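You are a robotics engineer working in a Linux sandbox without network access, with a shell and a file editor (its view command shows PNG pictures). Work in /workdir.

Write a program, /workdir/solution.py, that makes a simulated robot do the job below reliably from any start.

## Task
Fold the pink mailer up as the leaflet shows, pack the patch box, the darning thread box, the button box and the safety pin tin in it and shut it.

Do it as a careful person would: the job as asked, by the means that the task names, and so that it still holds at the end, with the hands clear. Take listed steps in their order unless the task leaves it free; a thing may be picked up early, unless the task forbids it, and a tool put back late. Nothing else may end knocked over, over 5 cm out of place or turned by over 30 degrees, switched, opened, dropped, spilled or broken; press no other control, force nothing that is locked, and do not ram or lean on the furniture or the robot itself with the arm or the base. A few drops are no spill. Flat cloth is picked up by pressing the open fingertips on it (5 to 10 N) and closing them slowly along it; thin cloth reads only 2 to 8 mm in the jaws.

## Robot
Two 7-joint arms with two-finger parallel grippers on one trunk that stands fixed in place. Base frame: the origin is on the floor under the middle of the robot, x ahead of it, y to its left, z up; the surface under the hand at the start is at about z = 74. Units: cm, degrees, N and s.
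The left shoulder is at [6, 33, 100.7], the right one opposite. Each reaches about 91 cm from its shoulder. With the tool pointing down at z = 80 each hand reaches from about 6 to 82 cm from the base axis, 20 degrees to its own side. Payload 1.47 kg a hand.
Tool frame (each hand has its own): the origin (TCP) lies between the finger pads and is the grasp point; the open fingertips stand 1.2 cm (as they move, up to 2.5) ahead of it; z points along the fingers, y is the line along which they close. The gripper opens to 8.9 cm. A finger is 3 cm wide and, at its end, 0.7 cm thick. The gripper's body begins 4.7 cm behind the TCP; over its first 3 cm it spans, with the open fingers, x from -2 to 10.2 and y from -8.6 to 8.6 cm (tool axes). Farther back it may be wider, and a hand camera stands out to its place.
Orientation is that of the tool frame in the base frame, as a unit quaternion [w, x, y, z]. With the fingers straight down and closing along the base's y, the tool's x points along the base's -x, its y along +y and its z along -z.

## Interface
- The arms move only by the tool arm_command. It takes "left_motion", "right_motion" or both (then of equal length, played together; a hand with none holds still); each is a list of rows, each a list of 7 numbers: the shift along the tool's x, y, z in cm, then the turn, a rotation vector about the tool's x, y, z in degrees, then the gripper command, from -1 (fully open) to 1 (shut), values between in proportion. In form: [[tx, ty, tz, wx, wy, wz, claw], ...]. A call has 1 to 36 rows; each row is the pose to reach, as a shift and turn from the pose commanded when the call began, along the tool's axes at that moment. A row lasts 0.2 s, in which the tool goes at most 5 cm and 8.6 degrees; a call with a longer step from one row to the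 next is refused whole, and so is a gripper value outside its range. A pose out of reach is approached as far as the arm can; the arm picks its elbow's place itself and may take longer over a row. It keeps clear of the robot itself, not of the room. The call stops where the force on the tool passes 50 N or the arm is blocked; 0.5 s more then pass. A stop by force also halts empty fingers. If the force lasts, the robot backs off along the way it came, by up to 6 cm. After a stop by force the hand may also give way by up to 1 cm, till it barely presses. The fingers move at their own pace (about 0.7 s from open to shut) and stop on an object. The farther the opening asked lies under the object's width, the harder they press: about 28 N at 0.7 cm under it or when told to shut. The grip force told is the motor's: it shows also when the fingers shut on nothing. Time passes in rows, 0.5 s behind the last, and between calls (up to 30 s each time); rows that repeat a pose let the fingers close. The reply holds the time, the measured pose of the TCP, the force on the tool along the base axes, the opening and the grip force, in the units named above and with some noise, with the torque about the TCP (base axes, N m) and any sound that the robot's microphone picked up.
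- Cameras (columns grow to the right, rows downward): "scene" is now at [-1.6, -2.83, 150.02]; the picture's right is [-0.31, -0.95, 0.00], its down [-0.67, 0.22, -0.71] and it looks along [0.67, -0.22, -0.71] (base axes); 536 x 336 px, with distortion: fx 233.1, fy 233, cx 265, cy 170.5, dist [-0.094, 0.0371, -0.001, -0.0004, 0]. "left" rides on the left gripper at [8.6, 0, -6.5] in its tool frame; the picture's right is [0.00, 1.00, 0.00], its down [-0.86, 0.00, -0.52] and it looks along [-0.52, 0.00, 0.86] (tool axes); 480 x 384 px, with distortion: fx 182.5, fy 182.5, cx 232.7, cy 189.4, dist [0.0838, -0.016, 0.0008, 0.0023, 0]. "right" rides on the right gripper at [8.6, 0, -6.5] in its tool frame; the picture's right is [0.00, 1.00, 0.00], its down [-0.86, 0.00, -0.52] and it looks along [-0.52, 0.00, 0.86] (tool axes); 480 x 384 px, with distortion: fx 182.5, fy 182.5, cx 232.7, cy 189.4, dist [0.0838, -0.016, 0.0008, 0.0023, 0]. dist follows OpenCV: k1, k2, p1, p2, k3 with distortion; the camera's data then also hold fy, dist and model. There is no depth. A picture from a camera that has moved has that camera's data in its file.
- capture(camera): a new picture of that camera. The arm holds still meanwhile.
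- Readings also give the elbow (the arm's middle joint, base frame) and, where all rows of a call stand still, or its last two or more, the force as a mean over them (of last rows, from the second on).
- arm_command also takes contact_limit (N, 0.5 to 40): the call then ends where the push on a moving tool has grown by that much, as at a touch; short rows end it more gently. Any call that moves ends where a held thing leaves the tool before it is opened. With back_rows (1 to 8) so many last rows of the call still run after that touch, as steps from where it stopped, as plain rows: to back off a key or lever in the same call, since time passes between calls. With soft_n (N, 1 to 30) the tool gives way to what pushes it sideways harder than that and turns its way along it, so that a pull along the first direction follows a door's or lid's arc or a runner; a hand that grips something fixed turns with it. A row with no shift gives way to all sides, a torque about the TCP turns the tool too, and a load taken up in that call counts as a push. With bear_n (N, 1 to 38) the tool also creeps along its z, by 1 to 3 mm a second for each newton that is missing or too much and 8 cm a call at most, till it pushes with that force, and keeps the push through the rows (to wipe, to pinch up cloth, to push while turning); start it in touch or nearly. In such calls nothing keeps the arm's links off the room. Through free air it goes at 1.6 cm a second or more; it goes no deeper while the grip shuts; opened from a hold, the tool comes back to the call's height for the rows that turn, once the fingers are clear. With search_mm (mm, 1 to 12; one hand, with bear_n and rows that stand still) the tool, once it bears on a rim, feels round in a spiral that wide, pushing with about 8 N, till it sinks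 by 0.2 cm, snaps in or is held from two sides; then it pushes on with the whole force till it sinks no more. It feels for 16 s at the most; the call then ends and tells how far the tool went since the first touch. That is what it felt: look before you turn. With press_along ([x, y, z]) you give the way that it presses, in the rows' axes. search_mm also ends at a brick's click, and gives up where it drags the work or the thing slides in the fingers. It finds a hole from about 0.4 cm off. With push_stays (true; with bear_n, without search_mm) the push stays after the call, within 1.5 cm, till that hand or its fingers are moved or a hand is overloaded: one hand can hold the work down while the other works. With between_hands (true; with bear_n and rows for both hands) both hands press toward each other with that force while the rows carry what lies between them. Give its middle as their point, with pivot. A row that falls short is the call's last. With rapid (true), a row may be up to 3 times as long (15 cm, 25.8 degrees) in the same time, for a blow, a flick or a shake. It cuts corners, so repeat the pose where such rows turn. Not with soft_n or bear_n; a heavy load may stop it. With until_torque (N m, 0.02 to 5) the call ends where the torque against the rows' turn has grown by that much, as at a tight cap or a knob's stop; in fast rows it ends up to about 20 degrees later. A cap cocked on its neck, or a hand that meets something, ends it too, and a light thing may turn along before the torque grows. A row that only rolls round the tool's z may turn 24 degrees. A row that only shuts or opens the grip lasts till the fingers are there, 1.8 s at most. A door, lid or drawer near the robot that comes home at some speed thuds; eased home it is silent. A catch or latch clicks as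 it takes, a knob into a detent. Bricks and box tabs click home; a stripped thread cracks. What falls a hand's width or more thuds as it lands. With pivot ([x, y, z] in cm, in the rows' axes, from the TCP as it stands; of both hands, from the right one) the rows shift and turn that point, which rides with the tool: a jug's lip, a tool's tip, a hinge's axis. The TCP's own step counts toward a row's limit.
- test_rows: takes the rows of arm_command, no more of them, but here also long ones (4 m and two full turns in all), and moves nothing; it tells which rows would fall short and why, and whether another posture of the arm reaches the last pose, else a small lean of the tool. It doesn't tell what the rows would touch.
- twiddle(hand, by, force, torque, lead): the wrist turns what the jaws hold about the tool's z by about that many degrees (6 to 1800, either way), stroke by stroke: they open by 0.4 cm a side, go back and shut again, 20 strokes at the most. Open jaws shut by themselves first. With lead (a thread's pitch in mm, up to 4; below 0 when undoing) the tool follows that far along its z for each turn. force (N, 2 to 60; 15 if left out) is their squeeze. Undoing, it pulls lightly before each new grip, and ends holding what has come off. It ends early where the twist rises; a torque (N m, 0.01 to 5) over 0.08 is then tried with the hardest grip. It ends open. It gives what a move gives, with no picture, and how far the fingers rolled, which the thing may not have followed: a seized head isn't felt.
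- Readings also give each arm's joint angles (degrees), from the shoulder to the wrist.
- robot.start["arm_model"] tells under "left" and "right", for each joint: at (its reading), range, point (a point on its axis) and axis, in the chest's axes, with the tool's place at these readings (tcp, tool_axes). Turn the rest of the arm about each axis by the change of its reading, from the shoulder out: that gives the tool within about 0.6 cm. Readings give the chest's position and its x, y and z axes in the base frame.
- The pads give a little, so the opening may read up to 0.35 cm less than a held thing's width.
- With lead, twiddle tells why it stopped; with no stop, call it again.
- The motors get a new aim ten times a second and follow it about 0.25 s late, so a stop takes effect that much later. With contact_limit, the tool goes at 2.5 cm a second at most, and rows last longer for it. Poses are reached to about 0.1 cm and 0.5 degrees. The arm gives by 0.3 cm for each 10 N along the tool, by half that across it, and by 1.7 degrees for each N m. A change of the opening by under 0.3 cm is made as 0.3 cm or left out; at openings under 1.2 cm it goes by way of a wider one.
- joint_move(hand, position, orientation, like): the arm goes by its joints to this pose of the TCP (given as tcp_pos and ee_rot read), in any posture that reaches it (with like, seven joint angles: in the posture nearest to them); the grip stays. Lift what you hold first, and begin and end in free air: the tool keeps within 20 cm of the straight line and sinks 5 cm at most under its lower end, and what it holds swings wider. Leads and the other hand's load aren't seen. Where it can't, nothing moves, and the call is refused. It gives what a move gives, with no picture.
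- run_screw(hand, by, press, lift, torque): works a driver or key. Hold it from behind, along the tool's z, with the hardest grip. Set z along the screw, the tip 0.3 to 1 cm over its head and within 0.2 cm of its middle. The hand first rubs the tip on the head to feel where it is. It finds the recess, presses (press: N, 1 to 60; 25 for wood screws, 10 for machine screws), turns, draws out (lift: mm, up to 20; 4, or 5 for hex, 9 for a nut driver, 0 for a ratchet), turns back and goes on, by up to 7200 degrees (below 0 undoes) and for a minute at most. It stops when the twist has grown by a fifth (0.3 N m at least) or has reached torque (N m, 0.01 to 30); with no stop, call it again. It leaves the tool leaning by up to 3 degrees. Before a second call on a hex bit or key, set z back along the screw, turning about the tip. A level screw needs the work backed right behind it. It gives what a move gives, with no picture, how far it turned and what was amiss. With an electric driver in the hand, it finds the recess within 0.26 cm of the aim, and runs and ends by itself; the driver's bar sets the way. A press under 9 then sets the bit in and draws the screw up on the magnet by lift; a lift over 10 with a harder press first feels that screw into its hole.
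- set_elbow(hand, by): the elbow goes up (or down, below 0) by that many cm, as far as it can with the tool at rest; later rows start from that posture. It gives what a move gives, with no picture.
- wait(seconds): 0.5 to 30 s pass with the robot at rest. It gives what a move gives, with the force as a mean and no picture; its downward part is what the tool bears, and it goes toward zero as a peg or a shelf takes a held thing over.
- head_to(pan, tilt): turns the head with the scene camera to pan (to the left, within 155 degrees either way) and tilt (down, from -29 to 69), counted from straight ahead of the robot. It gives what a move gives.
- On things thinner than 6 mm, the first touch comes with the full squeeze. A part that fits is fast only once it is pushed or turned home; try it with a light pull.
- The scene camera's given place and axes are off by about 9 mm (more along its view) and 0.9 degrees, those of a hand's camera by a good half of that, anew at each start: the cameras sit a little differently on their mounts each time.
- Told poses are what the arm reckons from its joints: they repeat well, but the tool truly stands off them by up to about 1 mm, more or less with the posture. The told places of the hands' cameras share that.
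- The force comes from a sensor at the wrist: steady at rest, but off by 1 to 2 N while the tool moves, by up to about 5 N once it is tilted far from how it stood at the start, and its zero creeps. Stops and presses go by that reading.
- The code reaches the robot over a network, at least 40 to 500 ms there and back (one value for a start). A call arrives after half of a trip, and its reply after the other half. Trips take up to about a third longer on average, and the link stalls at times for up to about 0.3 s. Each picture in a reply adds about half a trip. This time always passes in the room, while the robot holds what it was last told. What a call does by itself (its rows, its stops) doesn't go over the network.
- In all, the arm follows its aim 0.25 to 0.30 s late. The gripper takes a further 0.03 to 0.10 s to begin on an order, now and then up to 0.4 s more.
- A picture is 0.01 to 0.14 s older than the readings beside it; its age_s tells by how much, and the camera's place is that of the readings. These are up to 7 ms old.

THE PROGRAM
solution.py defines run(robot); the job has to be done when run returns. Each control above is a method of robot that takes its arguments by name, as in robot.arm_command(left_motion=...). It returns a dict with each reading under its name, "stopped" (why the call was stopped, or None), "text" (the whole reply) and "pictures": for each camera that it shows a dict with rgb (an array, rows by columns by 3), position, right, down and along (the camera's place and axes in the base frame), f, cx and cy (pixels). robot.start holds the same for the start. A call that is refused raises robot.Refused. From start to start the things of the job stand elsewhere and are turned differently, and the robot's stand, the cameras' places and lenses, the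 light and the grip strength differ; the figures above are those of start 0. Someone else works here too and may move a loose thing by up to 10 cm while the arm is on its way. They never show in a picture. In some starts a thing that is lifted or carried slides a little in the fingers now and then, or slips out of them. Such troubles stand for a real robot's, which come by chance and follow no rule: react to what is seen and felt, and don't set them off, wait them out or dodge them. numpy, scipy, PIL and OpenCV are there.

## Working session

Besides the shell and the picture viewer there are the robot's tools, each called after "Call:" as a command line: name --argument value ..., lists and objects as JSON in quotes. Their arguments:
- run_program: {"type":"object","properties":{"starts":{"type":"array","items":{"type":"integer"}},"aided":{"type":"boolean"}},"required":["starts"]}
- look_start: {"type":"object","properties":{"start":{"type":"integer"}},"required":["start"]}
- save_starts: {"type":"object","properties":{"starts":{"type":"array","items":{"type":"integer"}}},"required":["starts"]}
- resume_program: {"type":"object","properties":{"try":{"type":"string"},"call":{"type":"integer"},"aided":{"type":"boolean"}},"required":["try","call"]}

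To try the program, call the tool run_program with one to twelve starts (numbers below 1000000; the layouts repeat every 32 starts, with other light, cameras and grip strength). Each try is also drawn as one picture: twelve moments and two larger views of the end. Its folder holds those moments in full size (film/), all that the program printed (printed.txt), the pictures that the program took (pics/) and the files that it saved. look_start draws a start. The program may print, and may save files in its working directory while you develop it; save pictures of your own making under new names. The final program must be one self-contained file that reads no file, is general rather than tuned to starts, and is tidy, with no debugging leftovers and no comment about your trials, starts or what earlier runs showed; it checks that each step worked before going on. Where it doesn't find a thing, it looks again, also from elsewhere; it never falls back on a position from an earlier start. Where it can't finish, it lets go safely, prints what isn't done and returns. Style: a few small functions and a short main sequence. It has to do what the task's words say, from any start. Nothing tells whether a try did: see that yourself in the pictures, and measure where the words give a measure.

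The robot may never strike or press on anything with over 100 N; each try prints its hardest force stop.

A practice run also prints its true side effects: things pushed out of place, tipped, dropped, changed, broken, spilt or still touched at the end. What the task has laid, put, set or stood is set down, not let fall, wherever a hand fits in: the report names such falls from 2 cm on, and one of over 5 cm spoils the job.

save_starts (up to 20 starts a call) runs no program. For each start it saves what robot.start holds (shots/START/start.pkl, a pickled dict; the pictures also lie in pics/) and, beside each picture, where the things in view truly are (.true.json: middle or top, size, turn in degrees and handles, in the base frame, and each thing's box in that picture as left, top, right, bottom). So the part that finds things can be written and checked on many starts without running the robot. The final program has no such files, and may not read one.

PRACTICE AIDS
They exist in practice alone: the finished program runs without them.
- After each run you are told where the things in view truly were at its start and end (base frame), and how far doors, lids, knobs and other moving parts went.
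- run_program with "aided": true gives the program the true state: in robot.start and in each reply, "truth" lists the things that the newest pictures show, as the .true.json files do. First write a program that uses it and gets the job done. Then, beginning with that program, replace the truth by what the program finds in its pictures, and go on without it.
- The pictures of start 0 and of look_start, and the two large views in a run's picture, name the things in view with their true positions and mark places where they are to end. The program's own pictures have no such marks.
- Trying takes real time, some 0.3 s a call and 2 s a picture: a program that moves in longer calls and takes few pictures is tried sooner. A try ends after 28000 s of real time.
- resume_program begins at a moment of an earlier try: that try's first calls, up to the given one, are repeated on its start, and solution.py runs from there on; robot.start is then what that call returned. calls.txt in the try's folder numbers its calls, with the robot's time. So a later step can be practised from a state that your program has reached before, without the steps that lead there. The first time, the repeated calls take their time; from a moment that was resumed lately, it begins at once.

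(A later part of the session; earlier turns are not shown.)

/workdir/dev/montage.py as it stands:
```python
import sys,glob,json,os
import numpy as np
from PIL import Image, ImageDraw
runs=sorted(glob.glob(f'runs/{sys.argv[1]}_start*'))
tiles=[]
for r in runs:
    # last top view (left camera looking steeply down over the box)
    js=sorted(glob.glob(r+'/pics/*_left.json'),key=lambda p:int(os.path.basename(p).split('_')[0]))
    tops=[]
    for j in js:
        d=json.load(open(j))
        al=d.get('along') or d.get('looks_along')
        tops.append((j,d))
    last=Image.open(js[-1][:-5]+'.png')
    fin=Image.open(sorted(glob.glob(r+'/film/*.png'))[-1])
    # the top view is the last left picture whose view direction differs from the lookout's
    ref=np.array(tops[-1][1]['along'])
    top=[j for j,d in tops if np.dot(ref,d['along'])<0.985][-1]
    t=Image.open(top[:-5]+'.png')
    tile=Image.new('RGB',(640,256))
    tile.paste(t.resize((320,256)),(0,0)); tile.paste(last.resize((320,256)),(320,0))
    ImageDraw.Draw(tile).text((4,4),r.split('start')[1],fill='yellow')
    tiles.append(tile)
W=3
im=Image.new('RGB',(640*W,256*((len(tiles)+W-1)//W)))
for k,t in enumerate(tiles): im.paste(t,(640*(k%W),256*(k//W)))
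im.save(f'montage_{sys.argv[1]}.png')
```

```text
truly, at the start (base frame, cm): pink mailer middle [52.8, -9.2, 74.1], turned -67.0 degrees; patch box middle [62.5, 29.8, 74.8], turned 28.0 degrees; pink mailer inside top [53.1, -9.0, 74.3], turned -67.0 degrees; darning thread box middle [46.7, -41.0, 74.8], turned 103.0 degrees; button box middle [46.0, 34.3, 74.8], turned 72.0 degrees; safety pin tin middle [61.1, -39.0, 74.8], turned -25.0 degrees; pink mailer right front ear middle [49.0, -23.0, 74.1], turned to -0.0 degrees (shut 90.0, open 0.0); pink mailer right outer wall middle [57.9, -21.3, 74.1], turned to -0.0 degrees (shut 90.0, open 0.0); pink mailer right wall top middle [59.6, -25.2, 74.1], turned to 0.0 degrees (shut 90.0, open 0.0); pink mailer front wall middle [44.5, -12.7, 74.1], turned to 0.0 degrees (shut 90.0, open 0.0); pink mailer right inner wall middle [61.2, -28.9, 74.1], turned to 0.0 degrees (shut 90.0, open 0.0); pink mailer left inner wall middle [44.4, 10.6, 74.1], turned to 0.0 degrees (shut 90.0, open 0.0); pink mailer left wall top middle [46.0, 6.9, 74.1], turned to 0.0 degrees (shut 90.0, open 0.0); pink mailer left front ear middle [40.2, -2.2, 74.1], turned to -0.0 degrees (shut 90.0, open 0.0); pink mailer left outer wall middle [47.6, 3.0, 74.1], turned to -0.0 degrees (shut 90.0, open 0.0); pink mailer right back ear middle [65.3, -16.1, 74.1], turned to 0.0 degrees (shut 90.0, open 0.0)
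truly, at the end (base frame, cm): pink mailer right wall top middle [45.4, -12.1, 81.9], turned to 87.8 degrees (shut 90.0, open 0.0); pink mailer left wall top middle [45.9, 5.9, 81.9], turned to 86.5 degrees (shut 90.0, open 0.0); pink mailer right outer wall middle [45.4, -12.5, 78.0], turned to 89.7 degrees (shut 90.0, open 0.0); pink mailer right lid wing middle [45.7, -11.2, 78.8], turned to 92.0 degrees (shut 90.0, open 0.0); pink mailer right inner wall middle [45.5, -11.8, 78.1], turned to 91.6 degrees (shut 90.0, open 0.0); pink mailer left outer wall middle [45.9, 6.2, 78.0], turned to 89.7 degrees (shut 90.0, open 0.0); pink mailer left lid wing middle [46.2, 4.9, 78.8], turned to 93.8 degrees (shut 90.0, open 0.0); pink mailer left inner wall middle [45.9, 5.5, 78.1], turned to 93.0 degrees (shut 90.0, open 0.0); pink mailer lid middle [45.7, -3.1, 81.6], turned to 91.4 degrees (shut 90.0, open 0.0); pink mailer front wall middle [40.5, -3.0, 78.0], turned to 89.3 degrees (shut 90.0, open 0.0); pink mailer tuck flap middle [40.8, -3.0, 77.9], turned to 88.3 degrees (shut 90.0, open 0.0); pink mailer back wall middle [50.8, -3.3, 78.0], turned to 91.0 degrees (shut 90.0, open 0.0)
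truly, parts that move: pink mailer right front ear turns from 90 (shut) to 0 (open) degrees: -0 at the start, -23.3 to 148.3 on the way, 89.5 at the end; pink mailer right outer wall turns from 90 (shut) to 0 (open) degrees: -0 at the start, -0 to 90.3 on the way, 89.7 at the end; pink mailer right wall top turns from 90 (shut) to 0 (open) degrees: 0 at the start, -0.9 to 97.8 on the way, 87.8 at the end; pink mailer front wall turns from 90 (shut) to 0 (open) degrees: 0 at the start, -0.2 to 146.8 on the way, 89.3 at the end; pink mailer right inner wall turns from 90 (shut) to 0 (open) degrees: 0 at the start, 0 to 109.2 on the way, 91.6 at the end; pink mailer left inner wall turns from 90 (shut) to 0 (open) degrees: 0 at the start, 0 to 110.6 on the way, 93 at the end; pink mailer left wall top turns from 90 (shut) to 0 (open) degrees: 0 at the start, 0 to 97.6 on the way, 86.5 at the end; pink mailer left front ear turns from 90 (shut) to 0 (open) degrees: -0 at the start, -23.3 to 151.3 on the way, 89.5 at the end
The mailer is folded, packed and shut.

start 4041: the program ran to its end; ended at 888 s after 455 calls; force stops 0; side effects: none; picture: runs/108_start4041/film.png
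truly, at the start (base frame, cm): pink mailer middle [51.8, 10.0, 74.1], turned -90.0 degrees; patch box middle [64.0, 49.4, 74.8], turned -63.0 degrees; pink mailer inside top [52.2, 10.0, 74.3], turned -90.0 degrees; darning thread box middle [46.7, -27.6, 74.8], turned -97.0 degrees; button box middle [50.3, 41.7, 74.8], turned -167.0 degrees; safety pin tin middle [57.9, -23.9, 74.8], turned -49.0 degrees; pink mailer right wall top middle [51.8, -7.4, 74.1], turned to 0.0 degrees (shut 90.0, open 0.0); pink mailer right inner wall middle [51.8, -11.5, 74.1], turned to 0.0 degrees (shut 90.0, open 0.0); pink mailer right front ear middle [43.0, -1.3, 74.1], turned to -0.0 degrees (shut 90.0, open 0.0); pink mailer right outer wall middle [51.8, -3.2, 74.1], turned to -0.0 degrees (shut 90.0, open 0.0); pink mailer left front ear middle [42.9, 21.3, 74.1], turned to -0.0 degrees (shut 90.0, open 0.0); pink mailer right back ear middle [60.7, -1.3, 74.1], turned to 0.0 degrees (shut 90.0, open 0.0); pink mailer front wall middle [42.8, 10.0, 74.1], turned to -0.0 degrees (shut 90.0, open 0.0); pink mailer left wall top middle [51.8, 27.4, 74.1], turned to 0.0 degrees (shut 90.0, open 0.0); pink mailer left outer wall middle [51.8, 23.2, 74.1], turned to -0.0 degrees (shut 90.0, open 0.0); pink mailer left inner wall middle [51.8, 31.5, 74.1], turned to 0.0 degrees (shut 90.0, open 0.0)
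truly, at the end (base frame, cm): pink mailer right wall top middle [45.1, 0.0, 81.9], turned to 87.6 degrees (shut 90.0, open 0.0); pink mailer left wall top middle [45.4, 18.0, 81.9], turned to 88.1 degrees (shut 90.0, open 0.0); pink mailer right outer wall middle [45.0, -0.3, 78.0], turned to 89.7 degrees (shut 90.0, open 0.0); pink mailer right lid wing middle [45.3, 0.9, 78.8], turned to 91.3 degrees (shut 90.0, open 0.0); pink mailer right inner wall middle [45.1, 0.4, 78.1], turned to 91.8 degrees (shut 90.0, open 0.0); pink mailer left outer wall middle [45.5, 18.4, 78.0], turned to 89.7 degrees (shut 90.0, open 0.0); pink mailer left lid wing middle [45.7, 17.2, 78.8], turned to 91.1 degrees (shut 90.0, open 0.0); pink mailer left inner wall middle [45.4, 17.7, 78.1], turned to 91.4 degrees (shut 90.0, open 0.0); pink mailer lid middle [45.3, 9.0, 81.6], turned to 91.3 degrees (shut 90.0, open 0.0); pink mailer front wall middle [40.1, 9.1, 78.0], turned to 89.3 degrees (shut 90.0, open 0.0); pink mailer tuck flap middle [40.4, 9.1, 77.9], turned to 88.3 degrees (shut 90.0, open 0.0); pink mailer back wall middle [50.3, 8.9, 78.0], turned to 91.0 degrees (shut 90.0, open 0.0)
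truly, parts that move: pink mailer right wall top turns from 90 (shut) to 0 (open) degrees: 0 at the start, -1 to 98 on the way, 87.6 at the end; pink mailer right inner wall turns from 90 (shut) to 0 (open) degrees: 0 at the start, 0 to 109.7 on the way, 91.8 at the end; pink mailer right front ear turns from 90 (shut) to 0 (open) degrees: -0 at the start, -21 to 149.7 on the way, 89.5 at the end; pink mailer right outer wall turns from 90 (shut) to 0 (open) degrees: -0 at the start, -0 to 90.3 on the way, 89.7 at the end; pink mailer left front ear turns from 90 (shut) to 0 (open) degrees: -0 at the start, -21 to 152.9 on the way, 89.5 at the end; pink mailer right back ear turns from 90 (shut) to 0 (open) degrees: 0 at the start, -55.9 to 147.2 on the way, 89.5 at the end; pink mailer front wall turns from 90 (shut) to 0 (open) degrees: -0 at the start, -1 to 145.8 on the way, 89.3 at the end; pink mailer left wall top turns from 90 (shut) to 0 (open) degrees: 0 at the start, 0 to 97.7 on the way, 88.1 at the end
An item slipped out of the fingers.
Trouble trying to pack the patch box: it is not in the box.
The mailer is folded, packed and shut.

start 4042: the program ran to its end; ended at 984 s after 501 calls; force stops 0; side effects: none; picture: runs/108_start4042/film.png
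truly, at the start (base frame, cm): pink mailer middle [63.2, -5.9, 74.1], turned 21.0 degrees; patch box middle [69.2, 37.5, 74.8], turned 140.0 degrees; pink mailer inside top [63.0, -5.5, 74.3], turned 21.0 degrees; darning thread box middle [51.2, -31.4, 74.8], turned -28.0 degrees; button box middle [58.6, 36.3, 74.8], turned -165.0 degrees; safety pin tin middle [64.1, -32.3, 74.8], turned -32.0 degrees; pink mailer left inner wall middle [43.1, -13.5, 74.1], turned to 0.0 degrees (shut 90.0, open 0.0); pink mailer left wall top middle [46.9, -12.0, 74.1], turned to 0.0 degrees (shut 90.0, open 0.0); pink mailer left outer wall middle [50.8, -10.5, 74.1], turned to -0.0 degrees (shut 90.0, open 0.0); pink mailer left front ear middle [55.8, -18.1, 74.1], turned to -0.0 degrees (shut 90.0, open 0.0); pink mailer tuck flap middle [53.8, 18.7, 74.1], turned to -0.0 degrees (shut 90.0, open 0.0); pink mailer left lid wing middle [46.6, 6.8, 74.1], turned to 0.0 degrees (shut 90.0, open 0.0); pink mailer left back ear middle [49.5, -1.6, 74.1], turned to 0.0 degrees (shut 90.0, open 0.0); pink mailer lid middle [56.8, 10.8, 74.1], turned to -0.0 degrees (shut 90.0, open 0.0); pink mailer front wall middle [66.4, -14.2, 74.1], turned to 0.0 degrees (shut 90.0, open 0.0); pink mailer back wall middle [60.0, 2.6, 74.1], turned to -0.0 degrees (shut 90.0, open 0.0)
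truly, at the end (base frame, cm): pink mailer right wall top middle [50.6, -6.8, 81.9], turned to 87.5 degrees (shut 90.0, open 0.0); pink mailer left wall top middle [51.5, 11.2, 81.9], turned to 87.3 degrees (shut 90.0, open 0.0); pink mailer right outer wall middle [50.6, -7.1, 78.0], turned to 89.7 degrees (shut 90.0, open 0.0); pink mailer right lid wing middle [50.9, -6.0, 78.8], turned to 90.7 degrees (shut 90.0, open 0.0); pink mailer left outer wall middle [51.5, 11.5, 78.0], turned to 89.7 degrees (shut 90.0, open 0.0); pink mailer left lid wing middle [51.7, 10.3, 78.8], turned to 91.4 degrees (shut 90.0, open 0.0); pink mailer lid middle [51.1, 2.2, 81.6], turned to 91.5 degrees (shut 90.0, open 0.0); pink mailer front wall middle [45.9, 2.4, 78.0], turned to 89.3 degrees (shut 90.0, open 0.0); pink mailer tuck flap middle [46.2, 2.4, 77.9], turned to 88.2 degrees (shut 90.0, open 0.0); pink mailer back wall middle [56.1, 2.0, 78.0], turned to 91.0 degrees (shut 90.0, open 0.0)
truly, parts that move: pink mailer left inner wall turns from 90 (shut) to 0 (open) degrees: 0 at the start, -0.1 to 109.2 on the way, 92.1 at the end; pink mailer left wall top turns from 90 (shut) to 0 (open) degrees: 0 at the start, 0 to 96.6 on the way, 87.3 at the end; pink mailer left outer wall turns from 90 (shut) to 0 (open) degrees: -0 at the start, -0 to 90.3 on the way, 89.7 at the end; pink mailer left front ear turns from 90 (shut) to 0 (open) degrees: -0 at the start, -27.2 to 149.6 on the way, 89.5 at the end; pink mailer tuck flap turns from 90 (shut) to 0 (open) degrees: -0 at the start, -0 to 128.4 on the way, 88.2 at the end; pink mailer left lid wing turns from 90 (shut) to 0 (open) degrees: 0 at the start, 0 to 159.2 on the way, 91.4 at the end; pink mailer left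 back ear turns from 90 (shut) to 0 (open) degrees: 0 at the start, -68.6 to 146.7 on the way, 89.5 at the end; pink mailer lid turns from 90 (shut) to 0 (open) degrees: -0 at the start, -0.9 to 91.5 on the way, 91.5 at the end
An item slipped out of the fingers.
Trouble trying to pack the darning thread box: it is not in the box.
The mailer is folded, packed and shut.

start 4043: the program ran to its end; ended at 1097 s after 489 calls; force stops 0; side effects: none; picture: runs/108_start4043/film.png
truly, at the start (base frame, cm): pink mailer middle [51.9, -3.1, 74.1], turned -94.0 degrees; patch box middle [59.3, 35.9, 74.8], turned 36.0 degrees; pink mailer inside top [52.3, -3.1, 74.3], turned -94.0 degrees; darning thread box middle [51.4, -37.2, 74.8], turned 140.0 degrees; button box middle [48.5, 31.4, 74.8], turned 149.0 degrees; safety pin tin middle [63.1, -39.1, 74.8], turned -49.0 degrees; pink mailer left front ear middle [43.9, 8.8, 74.1], turned to -0.0 degrees (shut 90.0, open 0.0); pink mailer left inner wall middle [53.4, 18.4, 74.1], turned to 0.0 degrees (shut 90.0, open 0.0); pink mailer left wall top middle [53.1, 14.3, 74.1], turned to 0.0 degrees (shut 90.0, open 0.0); pink mailer left outer wall middle [52.8, 10.1, 74.1], turned to -0.0 degrees (shut 90.0, open 0.0); pink mailer front wall middle [42.9, -2.4, 74.1], turned to -0.0 degrees (shut 90.0, open 0.0); pink mailer right front ear middle [42.2, -13.7, 74.1], turned to -0.0 degrees (shut 90.0, open 0.0); pink mailer right inner wall middle [50.3, -24.5, 74.1], turned to 0.0 degrees (shut 90.0, open 0.0); pink mailer right wall top middle [50.6, -20.4, 74.1], turned to 0.0 degrees (shut 90.0, open 0.0); pink mailer left back ear middle [61.5, 7.6, 74.1], turned to 0.0 degrees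 (shut 90.0, open 0.0); pink mailer right outer wall middle [50.9, -16.2, 74.1], turned to -0.0 degrees (shut 90.0, open 0.0)
truly, at the end (base frame, cm): pink mailer right wall top middle [45.5, -12.0, 81.9], turned to 89.0 degrees (shut 90.0, open 0.0); pink mailer left wall top middle [45.4, 6.0, 81.9], turned to 88.4 degrees (shut 90.0, open 0.0); pink mailer right outer wall middle [45.5, -12.3, 78.0], turned to 89.7 degrees (shut 90.0, open 0.0); pink mailer right lid wing middle [45.7, -11.0, 78.8], turned to 93.4 degrees (shut 90.0, open 0.0); pink mailer right inner wall middle [45.5, -11.6, 78.1], turned to 90.5 degrees (shut 90.0, open 0.0); pink mailer left outer wall middle [45.4, 6.4, 78.0], turned to 89.7 degrees (shut 90.0, open 0.0); pink mailer left lid wing middle [45.7, 5.1, 78.8], turned to 92.0 degrees (shut 90.0, open 0.0); pink mailer left inner wall middle [45.4, 5.7, 78.1], turned to 91.0 degrees (shut 90.0, open 0.0); pink mailer lid middle [45.5, -3.0, 81.6], turned to 91.5 degrees (shut 90.0, open 0.0); pink mailer front wall middle [40.3, -3.0, 78.0], turned to 89.3 degrees (shut 90.0, open 0.0); pink mailer tuck flap middle [40.6, -3.0, 77.9], turned to 88.2 degrees (shut 90.0, open 0.0); pink mailer back wall middle [50.5, -3.0, 78.0], turned to 91.0 degrees (shut 90.0, open 0.0)
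truly, parts that move: pink mailer left front ear turns from 90 (shut) to 0 (open) degrees: -0 at the start, -23.4 to 148.1 on the way, 89.5 at the end; pink mailer left inner wall turns from 90 (shut) to 0 (open) degrees: 0 at the start, 0 to 100.5 on the way, 91 at the end; pink mailer left wall top turns from 90 (shut) to 0 (open) degrees: 0 at the start, 0 to 97.7 on the way, 88.4 at the end; pink mailer left outer wall turns from 90 (shut) to 0 (open) degrees: -0 at the start, -0 to 90.3 on the way, 89.7 at the end; pink mailer front wall turns from 90 (shut) to 0 (open) degrees: -0 at the start, -1.4 to 146.7 on the way, 89.3 at the end; pink mailer right front ear turns from 90 (shut) to 0 (open) degrees: -0 at the start, -23.4 to 149 on the way, 89.5 at the end; pink mailer right inner wall turns from 90 (shut) to 0 (open) degrees: 0 at the start, 0 to 110.3 on the way, 90.5 at the end; pink mailer right wall top turns from 90 (shut) to 0 (open) degrees: 0 at the start, -0.9 to 98.1 on the way, 89 at the end
An item slipped out of the fingers.
Trouble trying to pack the safety pin tin: it is not in the box.
An item slipped out of the fingers.
Trouble trying to pack the safety pin tin: it is not in the box.
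The mailer is folded, packed and shut.

start 4044: the program ran to its end; ended at 1088 s after 520 calls; force stops 0; side effects: none; picture: runs/108_start4044/film.png
truly, at the start (base frame, cm): pink mailer middle [70.4, -1.2, 74.1], turned 93.0 degrees; patch box middle [67.2, 38.4, 74.8], turned -88.0 degrees; pink mailer inside top [70.0, -1.3, 74.3], turned 93.0 degrees; darning thread box middle [52.9, -35.5, 74.8], turned -124.0 degrees; button box middle [54.8, 32.5, 74.8], turned -89.0 degrees; safety pin tin middle [67.4, -32.1, 74.8], turned -156.0 degrees; pink mailer left lid wing middle [53.3, -13.3, 74.1], turned to 0.0 degrees (shut 90.0, open 0.0); pink mailer tuck flap middle [44.1, -2.8, 74.1], turned to -0.0 degrees (shut 90.0, open 0.0); pink mailer lid middle [52.5, -2.3, 74.1], turned to -0.0 degrees (shut 90.0, open 0.0); pink mailer left back ear middle [62.2, -13.0, 74.1], turned to 0.0 degrees (shut 90.0, open 0.0); pink mailer right lid wing middle [52.0, 8.7, 74.1], turned to 0.0 degrees (shut 90.0, open 0.0); pink mailer back wall middle [61.4, -1.8, 74.1], turned to -0.0 degrees (shut 90.0, open 0.0); pink mailer right back ear middle [60.9, 9.5, 74.1], turned to 0.0 degrees (shut 90.0, open 0.0); pink mailer left outer wall middle [71.1, -14.4, 74.1], turned to -0.0 degrees (shut 90.0, open 0.0); pink mailer left wall top middle [71.4, -18.6, 74.1], turned to 0.0 degrees (shut 90.0, open 0.0); pink mailer left inner wall middle [71.6, -22.7, 74.1], turned to 0.0 degrees (shut 90.0, open 0.0)
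truly, at the end (base frame, cm): pink mailer right wall top middle [50.9, -7.5, 81.9], turned to 87.0 degrees (shut 90.0, open 0.0); pink mailer left wall top middle [51.3, 10.5, 81.9], turned to 84.1 degrees (shut 90.0, open 0.0); pink mailer right outer wall middle [50.9, -7.8, 78.0], turned to 89.7 degrees (shut 90.0, open 0.0); pink mailer right lid wing middle [51.2, -6.5, 78.8], turned to 93.8 degrees (shut 90.0, open 0.0); pink mailer left outer wall middle [51.3, 10.9, 78.0], turned to 89.7 degrees (shut 90.0, open 0.0); pink mailer left lid wing middle [51.6, 9.6, 78.8], turned to 92.5 degrees (shut 90.0, open 0.0); pink mailer left inner wall middle [51.3, 10.2, 78.2], turned to 95.3 degrees (shut 90.0, open 0.0); pink mailer lid middle [51.1, 1.5, 81.6], turned to 91.5 degrees (shut 90.0, open 0.0); pink mailer front wall middle [45.9, 1.6, 78.0], turned to 89.3 degrees (shut 90.0, open 0.0); pink mailer tuck flap middle [46.2, 1.6, 77.9], turned to 88.2 degrees (shut 90.0, open 0.0); pink mailer back wall middle [56.2, 1.4, 78.0], turned to 91.0 degrees (shut 90.0, open 0.0)
truly, parts that move: pink mailer left lid wing turns from 90 (shut) to 0 (open) degrees: 0 at the start, 0 to 160.7 on the way, 92.5 at the end; pink mailer tuck flap turns from 90 (shut) to 0 (open) degrees: -0 at the start, -0 to 128.4 on the way, 88.2 at the end; pink mailer lid turns from 90 (shut) to 0 (open) degrees: -0 at the start, -0.4 to 91.5 on the way, 91.5 at the end; pink mailer left back ear turns from 90 (shut) to 0 (open) degrees: 0 at the start, -68.6 to 141.2 on the way, 89.5 at the end; pink mailer right lid wing turns from 90 (shut) to 0 (open) degrees: 0 at the start, 0 to 163.4 on the way, 93.8 at the end; pink mailer back wall turns from 90 (shut) to 0 (open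) degrees: -0 at the start, -0 to 159.9 on the way, 91 at the end; pink mailer right back ear turns from 90 (shut) to 0 (open) degrees: 0 at the start, -68.6 to 144.8 on the way, 89.5 at the end; pink mailer left outer wall turns from 90 (shut) to 0 (open) degrees: -0 at the start, -0.1 to 90.3 on the way, 89.7 at the end
The mailer is folded, packed and shut.

start 4045: the program ran to its end; ended at 1090 s after 466 calls; force stops 0; side effects: none; picture: runs/108_start4045/film.png
truly, at the start (base frame, cm): pink mailer middle [58.9, -7.7, 74.1], turned 137.0 degrees; patch box middle [63.9, 19.6, 74.8], turned -3.0 degrees; pink mailer inside top [58.6, -8.0, 74.3], turned 137.0 degrees; darning thread box middle [50.5, -42.3, 74.8], turned -96.0 degrees; button box middle [48.5, 20.1, 74.8], turned 155.0 degrees; safety pin tin middle [63.5, -40.6, 74.8], turned -173.0 degrees; pink mailer right inner wall middle [43.2, 6.9, 74.1], turned to 0.0 degrees (shut 90.0, open 0.0); pink mailer right wall top middle [46.2, 4.1, 74.1], turned to 0.0 degrees (shut 90.0, open 0.0); pink mailer right outer wall middle [49.3, 1.3, 74.1], turned to -0.0 degrees (shut 90.0, open 0.0); pink mailer right front ear middle [56.7, 6.4, 74.1], turned to -0.0 degrees (shut 90.0, open 0.0); pink mailer right back ear middle [44.6, -6.5, 74.1], turned to 0.0 degrees (shut 90.0, open 0.0); pink mailer left lid wing middle [54.9, -28.2, 74.1], turned to 0.0 degrees (shut 90.0, open 0.0); pink mailer tuck flap middle [40.9, -27.0, 74.1], turned to -0.0 degrees (shut 90.0, open 0.0); pink mailer front wall middle [65.0, -1.2, 74.1], turned to 0.0 degrees (shut 90.0, open 0.0); pink mailer lid middle [46.7, -20.8, 74.1], turned to -0.0 degrees (shut 90.0, open 0.0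); pink mailer right lid wing middle [38.8, -13.1, 74.1], turned to 0.0 degrees (shut 90.0, open 0.0)
truly, at the end (base frame, cm): pink mailer right wall top middle [45.9, -20.4, 81.9], turned to 88.7 degrees (shut 90.0, open 0.0); pink mailer left wall top middle [47.3, -2.4, 81.9], turned to 88.6 degrees (shut 90.0, open 0.0); pink mailer right outer wall middle [45.9, -20.7, 78.0], turned to 89.7 degrees (shut 90.0, open 0.0); pink mailer right lid wing middle [46.3, -19.4, 78.8], turned to 93.8 degrees (shut 90.0, open 0.0); pink mailer right inner wall middle [46.0, -20.0, 78.1], turned to 90.8 degrees (shut 90.0, open 0.0); pink mailer left outer wall middle [47.4, -2.1, 78.0], turned to 89.7 degrees (shut 90.0, open 0.0); pink mailer left lid wing middle [47.5, -3.4, 78.8], turned to 92.6 degrees (shut 90.0, open 0.0); pink mailer left inner wall middle [47.3, -2.8, 78.1], turned to 90.9 degrees (shut 90.0, open 0.0); pink mailer lid middle [46.7, -11.4, 81.6], turned to 91.5 degrees (shut 90.0, open 0.0); pink mailer front wall middle [41.5, -11.0, 78.0], turned to 89.3 degrees (shut 90.0, open 0.0); pink mailer tuck flap middle [41.8, -11.0, 77.9], turned to 88.2 degrees (shut 90.0, open 0.0); pink mailer back wall middle [51.7, -11.8, 78.0], turned to 91.0 degrees (shut 90.0, open 0.0)
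truly, parts that move: pink mailer right inner wall turns from 90 (shut) to 0 (open) degrees: 0 at the start, 0 to 108.2 on the way, 90.8 at the end; pink mailer right wall top turns from 90 (shut) to 0 (open) degrees: 0 at the start, -0.9 to 98 on the way, 88.7 at the end; pink mailer right outer wall turns from 90 (shut) to 0 (open) degrees: -0 at the start, -0 to 90.3 on the way, 89.7 at the end; pink mailer right front ear turns from 90 (shut) to 0 (open) degrees: -0 at the start, -28.9 to 148.8 on the way, 89.5 at the end; pink mailer right back ear turns from 90 (shut) to 0 (open) degrees: 0 at the start, -70.1 to 145 on the way, 89.5 at the end; pink mailer left lid wing turns from 90 (shut) to 0 (open) degrees: 0 at the start, 0 to 160.1 on the way, 92.6 at the end; pink mailer tuck flap turns from 90 (shut) to 0 (open) degrees: -0 at the start, -0.2 to 126.6 on the way, 88.2 at the end; pink mailer front wall turns from 90 (shut) to 0 (open) degrees: 0 at the start, 0 to 149 on the way, 89.3 at the end
The mailer is folded, packed and shut.
```

```bash
cd /workdir && python3 dev/montage.py 108 && python3 dev/montage.py 097; cmp solution.py runs/108_start4045/solution.py && echo same
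```

```text
same
```

View /workdir/montage_108.png

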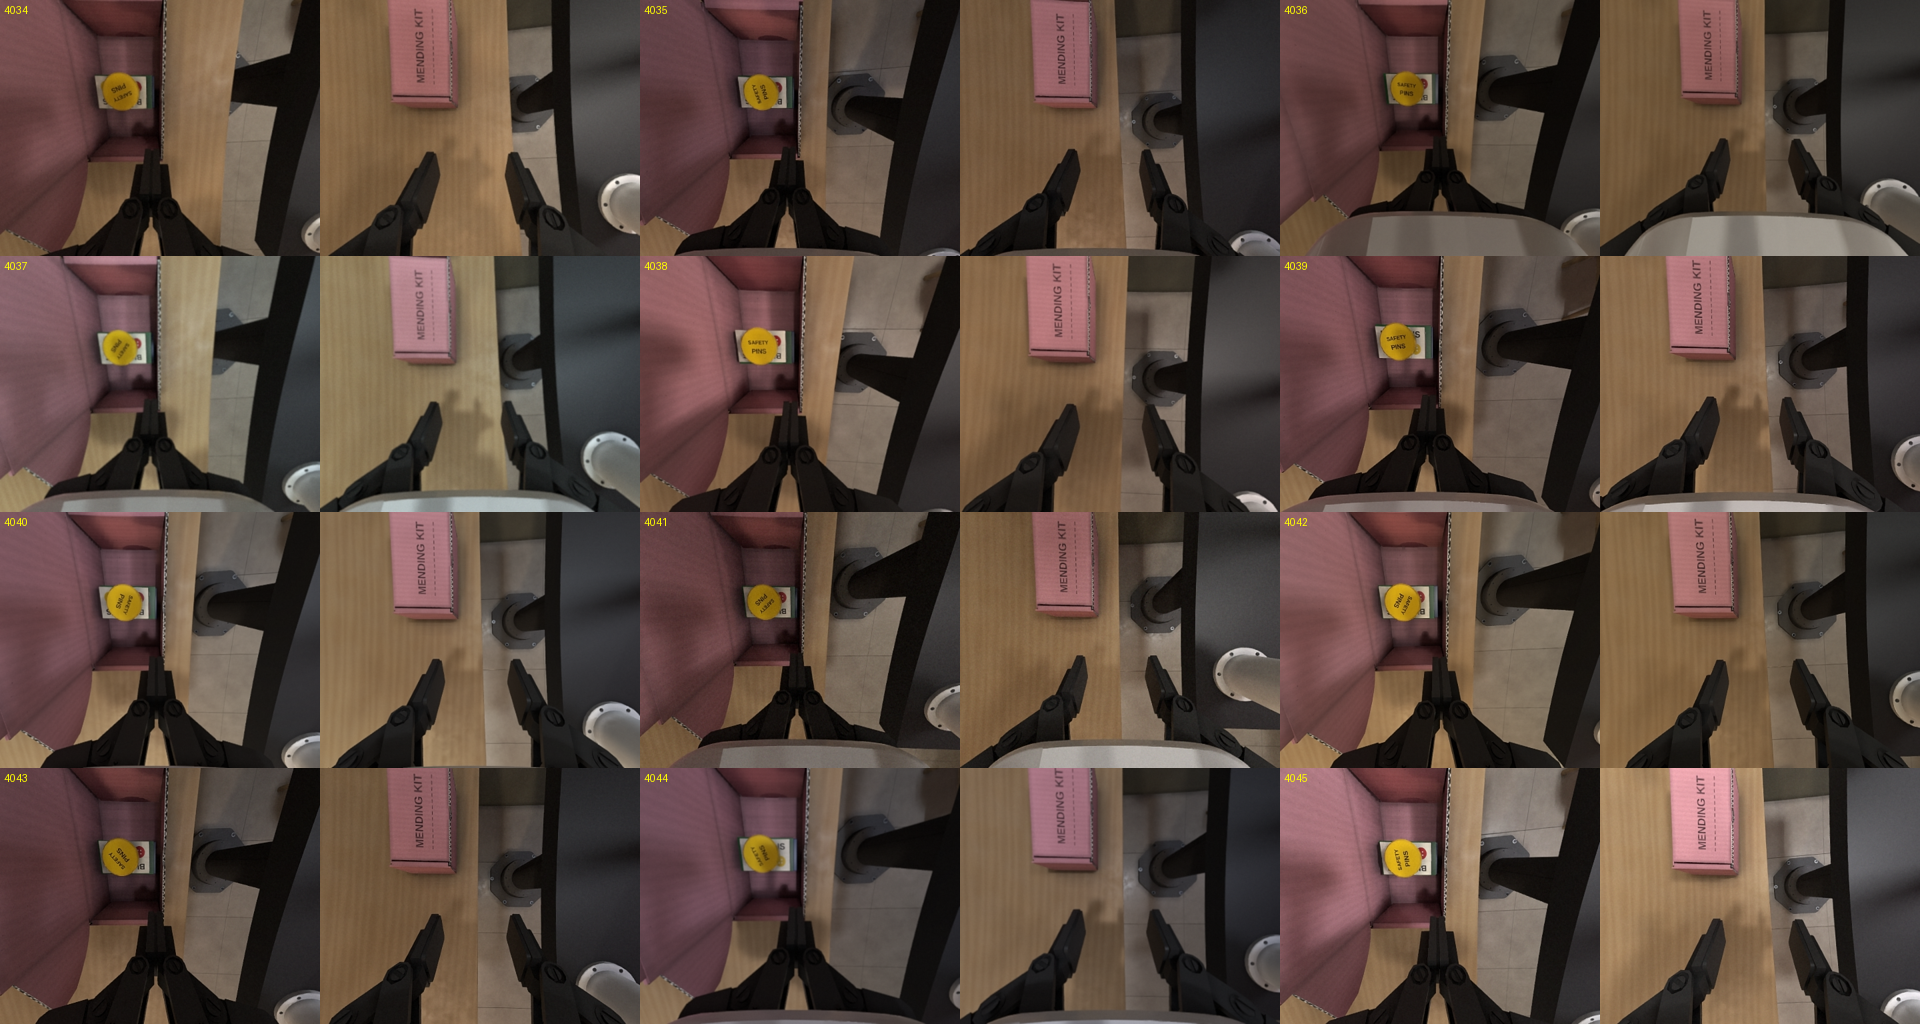

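View /workdir/montage_097.png

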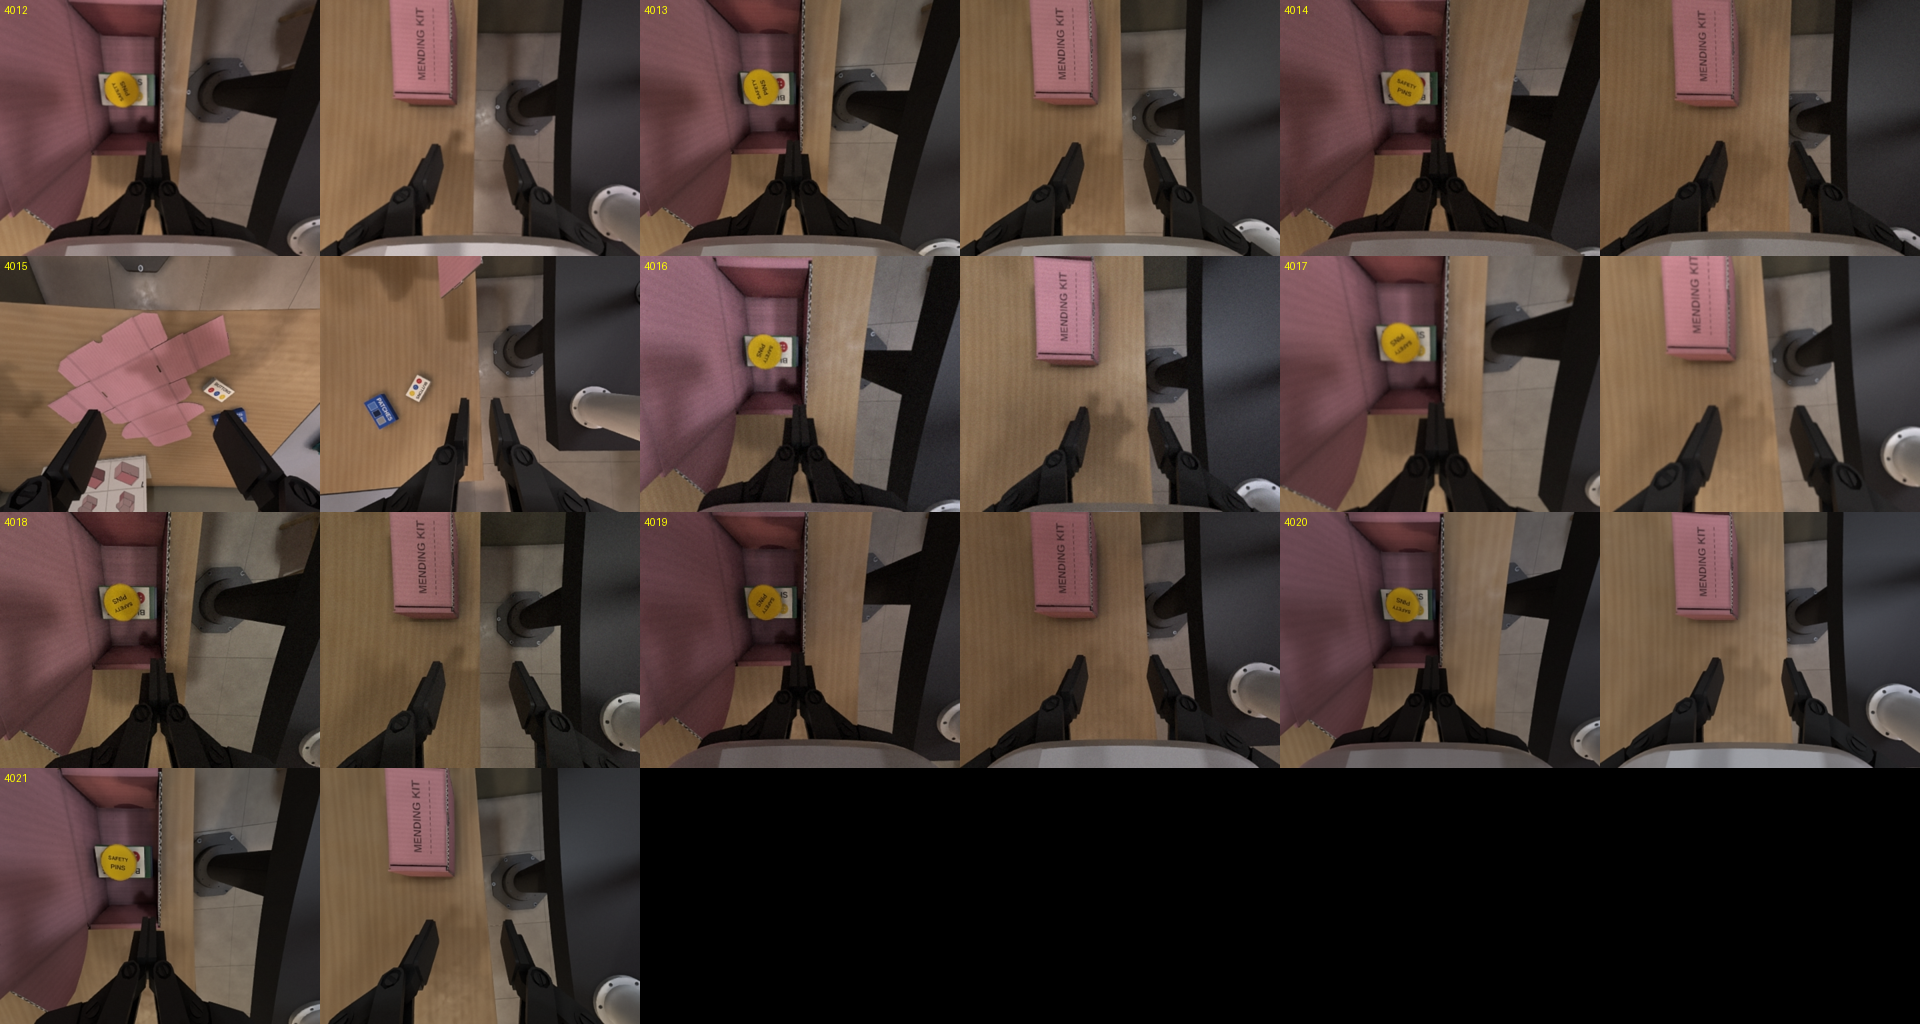

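```bash
cd /workdir && ls -d runs/097_* ; for d in runs/107_* runs/108_*; do s=$(grep -c slipped $d/printed.txt); t=$(grep -c Trouble $d/printed.txt); echo "$(basename $d) slips=$s retries=$t $(tail -1 $d/printed.txt)"; done; cmp solution.py final_v6.py && echo "solution.py = tested version"; grep -n "^import\|^from" solution.py; grep -n -i -E "start ?[0-9]|trial|earlier run|truth" solution.py
```

```text
runs/097_start4012
runs/097_start4013
runs/097_start4014
runs/097_start4015
runs/097_start4016
runs/097_start4017
runs/097_start4018
runs/097_start4019
runs/097_start4020
runs/097_start4021
107_start4022 slips=1 retries=1 The mailer is folded, packed and shut.
107_start4023 slips=0 retries=0 The mailer is folded, packed and shut.
107_start4024 slips=0 retries=0 The mailer is folded, packed and shut.
107_start4025 slips=0 retries=0 The mailer is folded, packed and shut.
107_start4026 slips=0 retries=0 The mailer is folded, packed and shut.
107_start4027 slips=0 retries=0 The mailer is folded, packed and shut.
107_start4028 slips=1 retries=1 The mailer is folded, packed and shut.
107_start4029 slips=1 retries=1 The mailer is folded, packed and shut.
107_start4030 slips=0 retries=0 The mailer is folded, packed and shut.
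107_start4031 slips=0 retries=0 The mailer is folded, packed and shut.
107_start4032 slips=0 retries=0 The mailer is folded, packed and shut.
107_start4033 slips=2 retries=1 The mailer is folded, packed and shut.
108_start4034 slips=1 retries=1 The mailer is folded, packed and shut.
108_start4035 slips=1 retries=1 The mailer is folded, packed and shut.
108_start4036 slips=0 retries=0 The mailer is folded, packed and shut.
108_start4037 slips=0 retries=0 The mailer is folded, packed and shut.
108_start4038 slips=0 retries=0 The mailer is folded, packed and shut.
108_start4039 slips=0 retries=0 The mailer is folded, packed and shut.
108_start4040 slips=0 retries=0 The mailer is folded, packed and shut.
108_start4041 slips=1 retries=1 The mailer is folded, packed and shut.
108_start4042 slips=1 retries=1 The mailer is folded, packed and shut.
108_start4043 slips=2 retries=2 The mailer is folded, packed and shut.
108_start4044 slips=0 retries=0 The mailer is folded, packed and shut.
108_start4045 slips=0 retries=0 The mailer is folded, packed and shut.
solution.py = tested version
6:import re
7:from collections import namedtuple
8:from contextlib import suppress
10:import cv2
11:import numpy as np
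12:from scipy.ndimage import map_coordinates
13:from scipy.optimize import least_squares
14:from scipy.spatial.transform import Rotation
```

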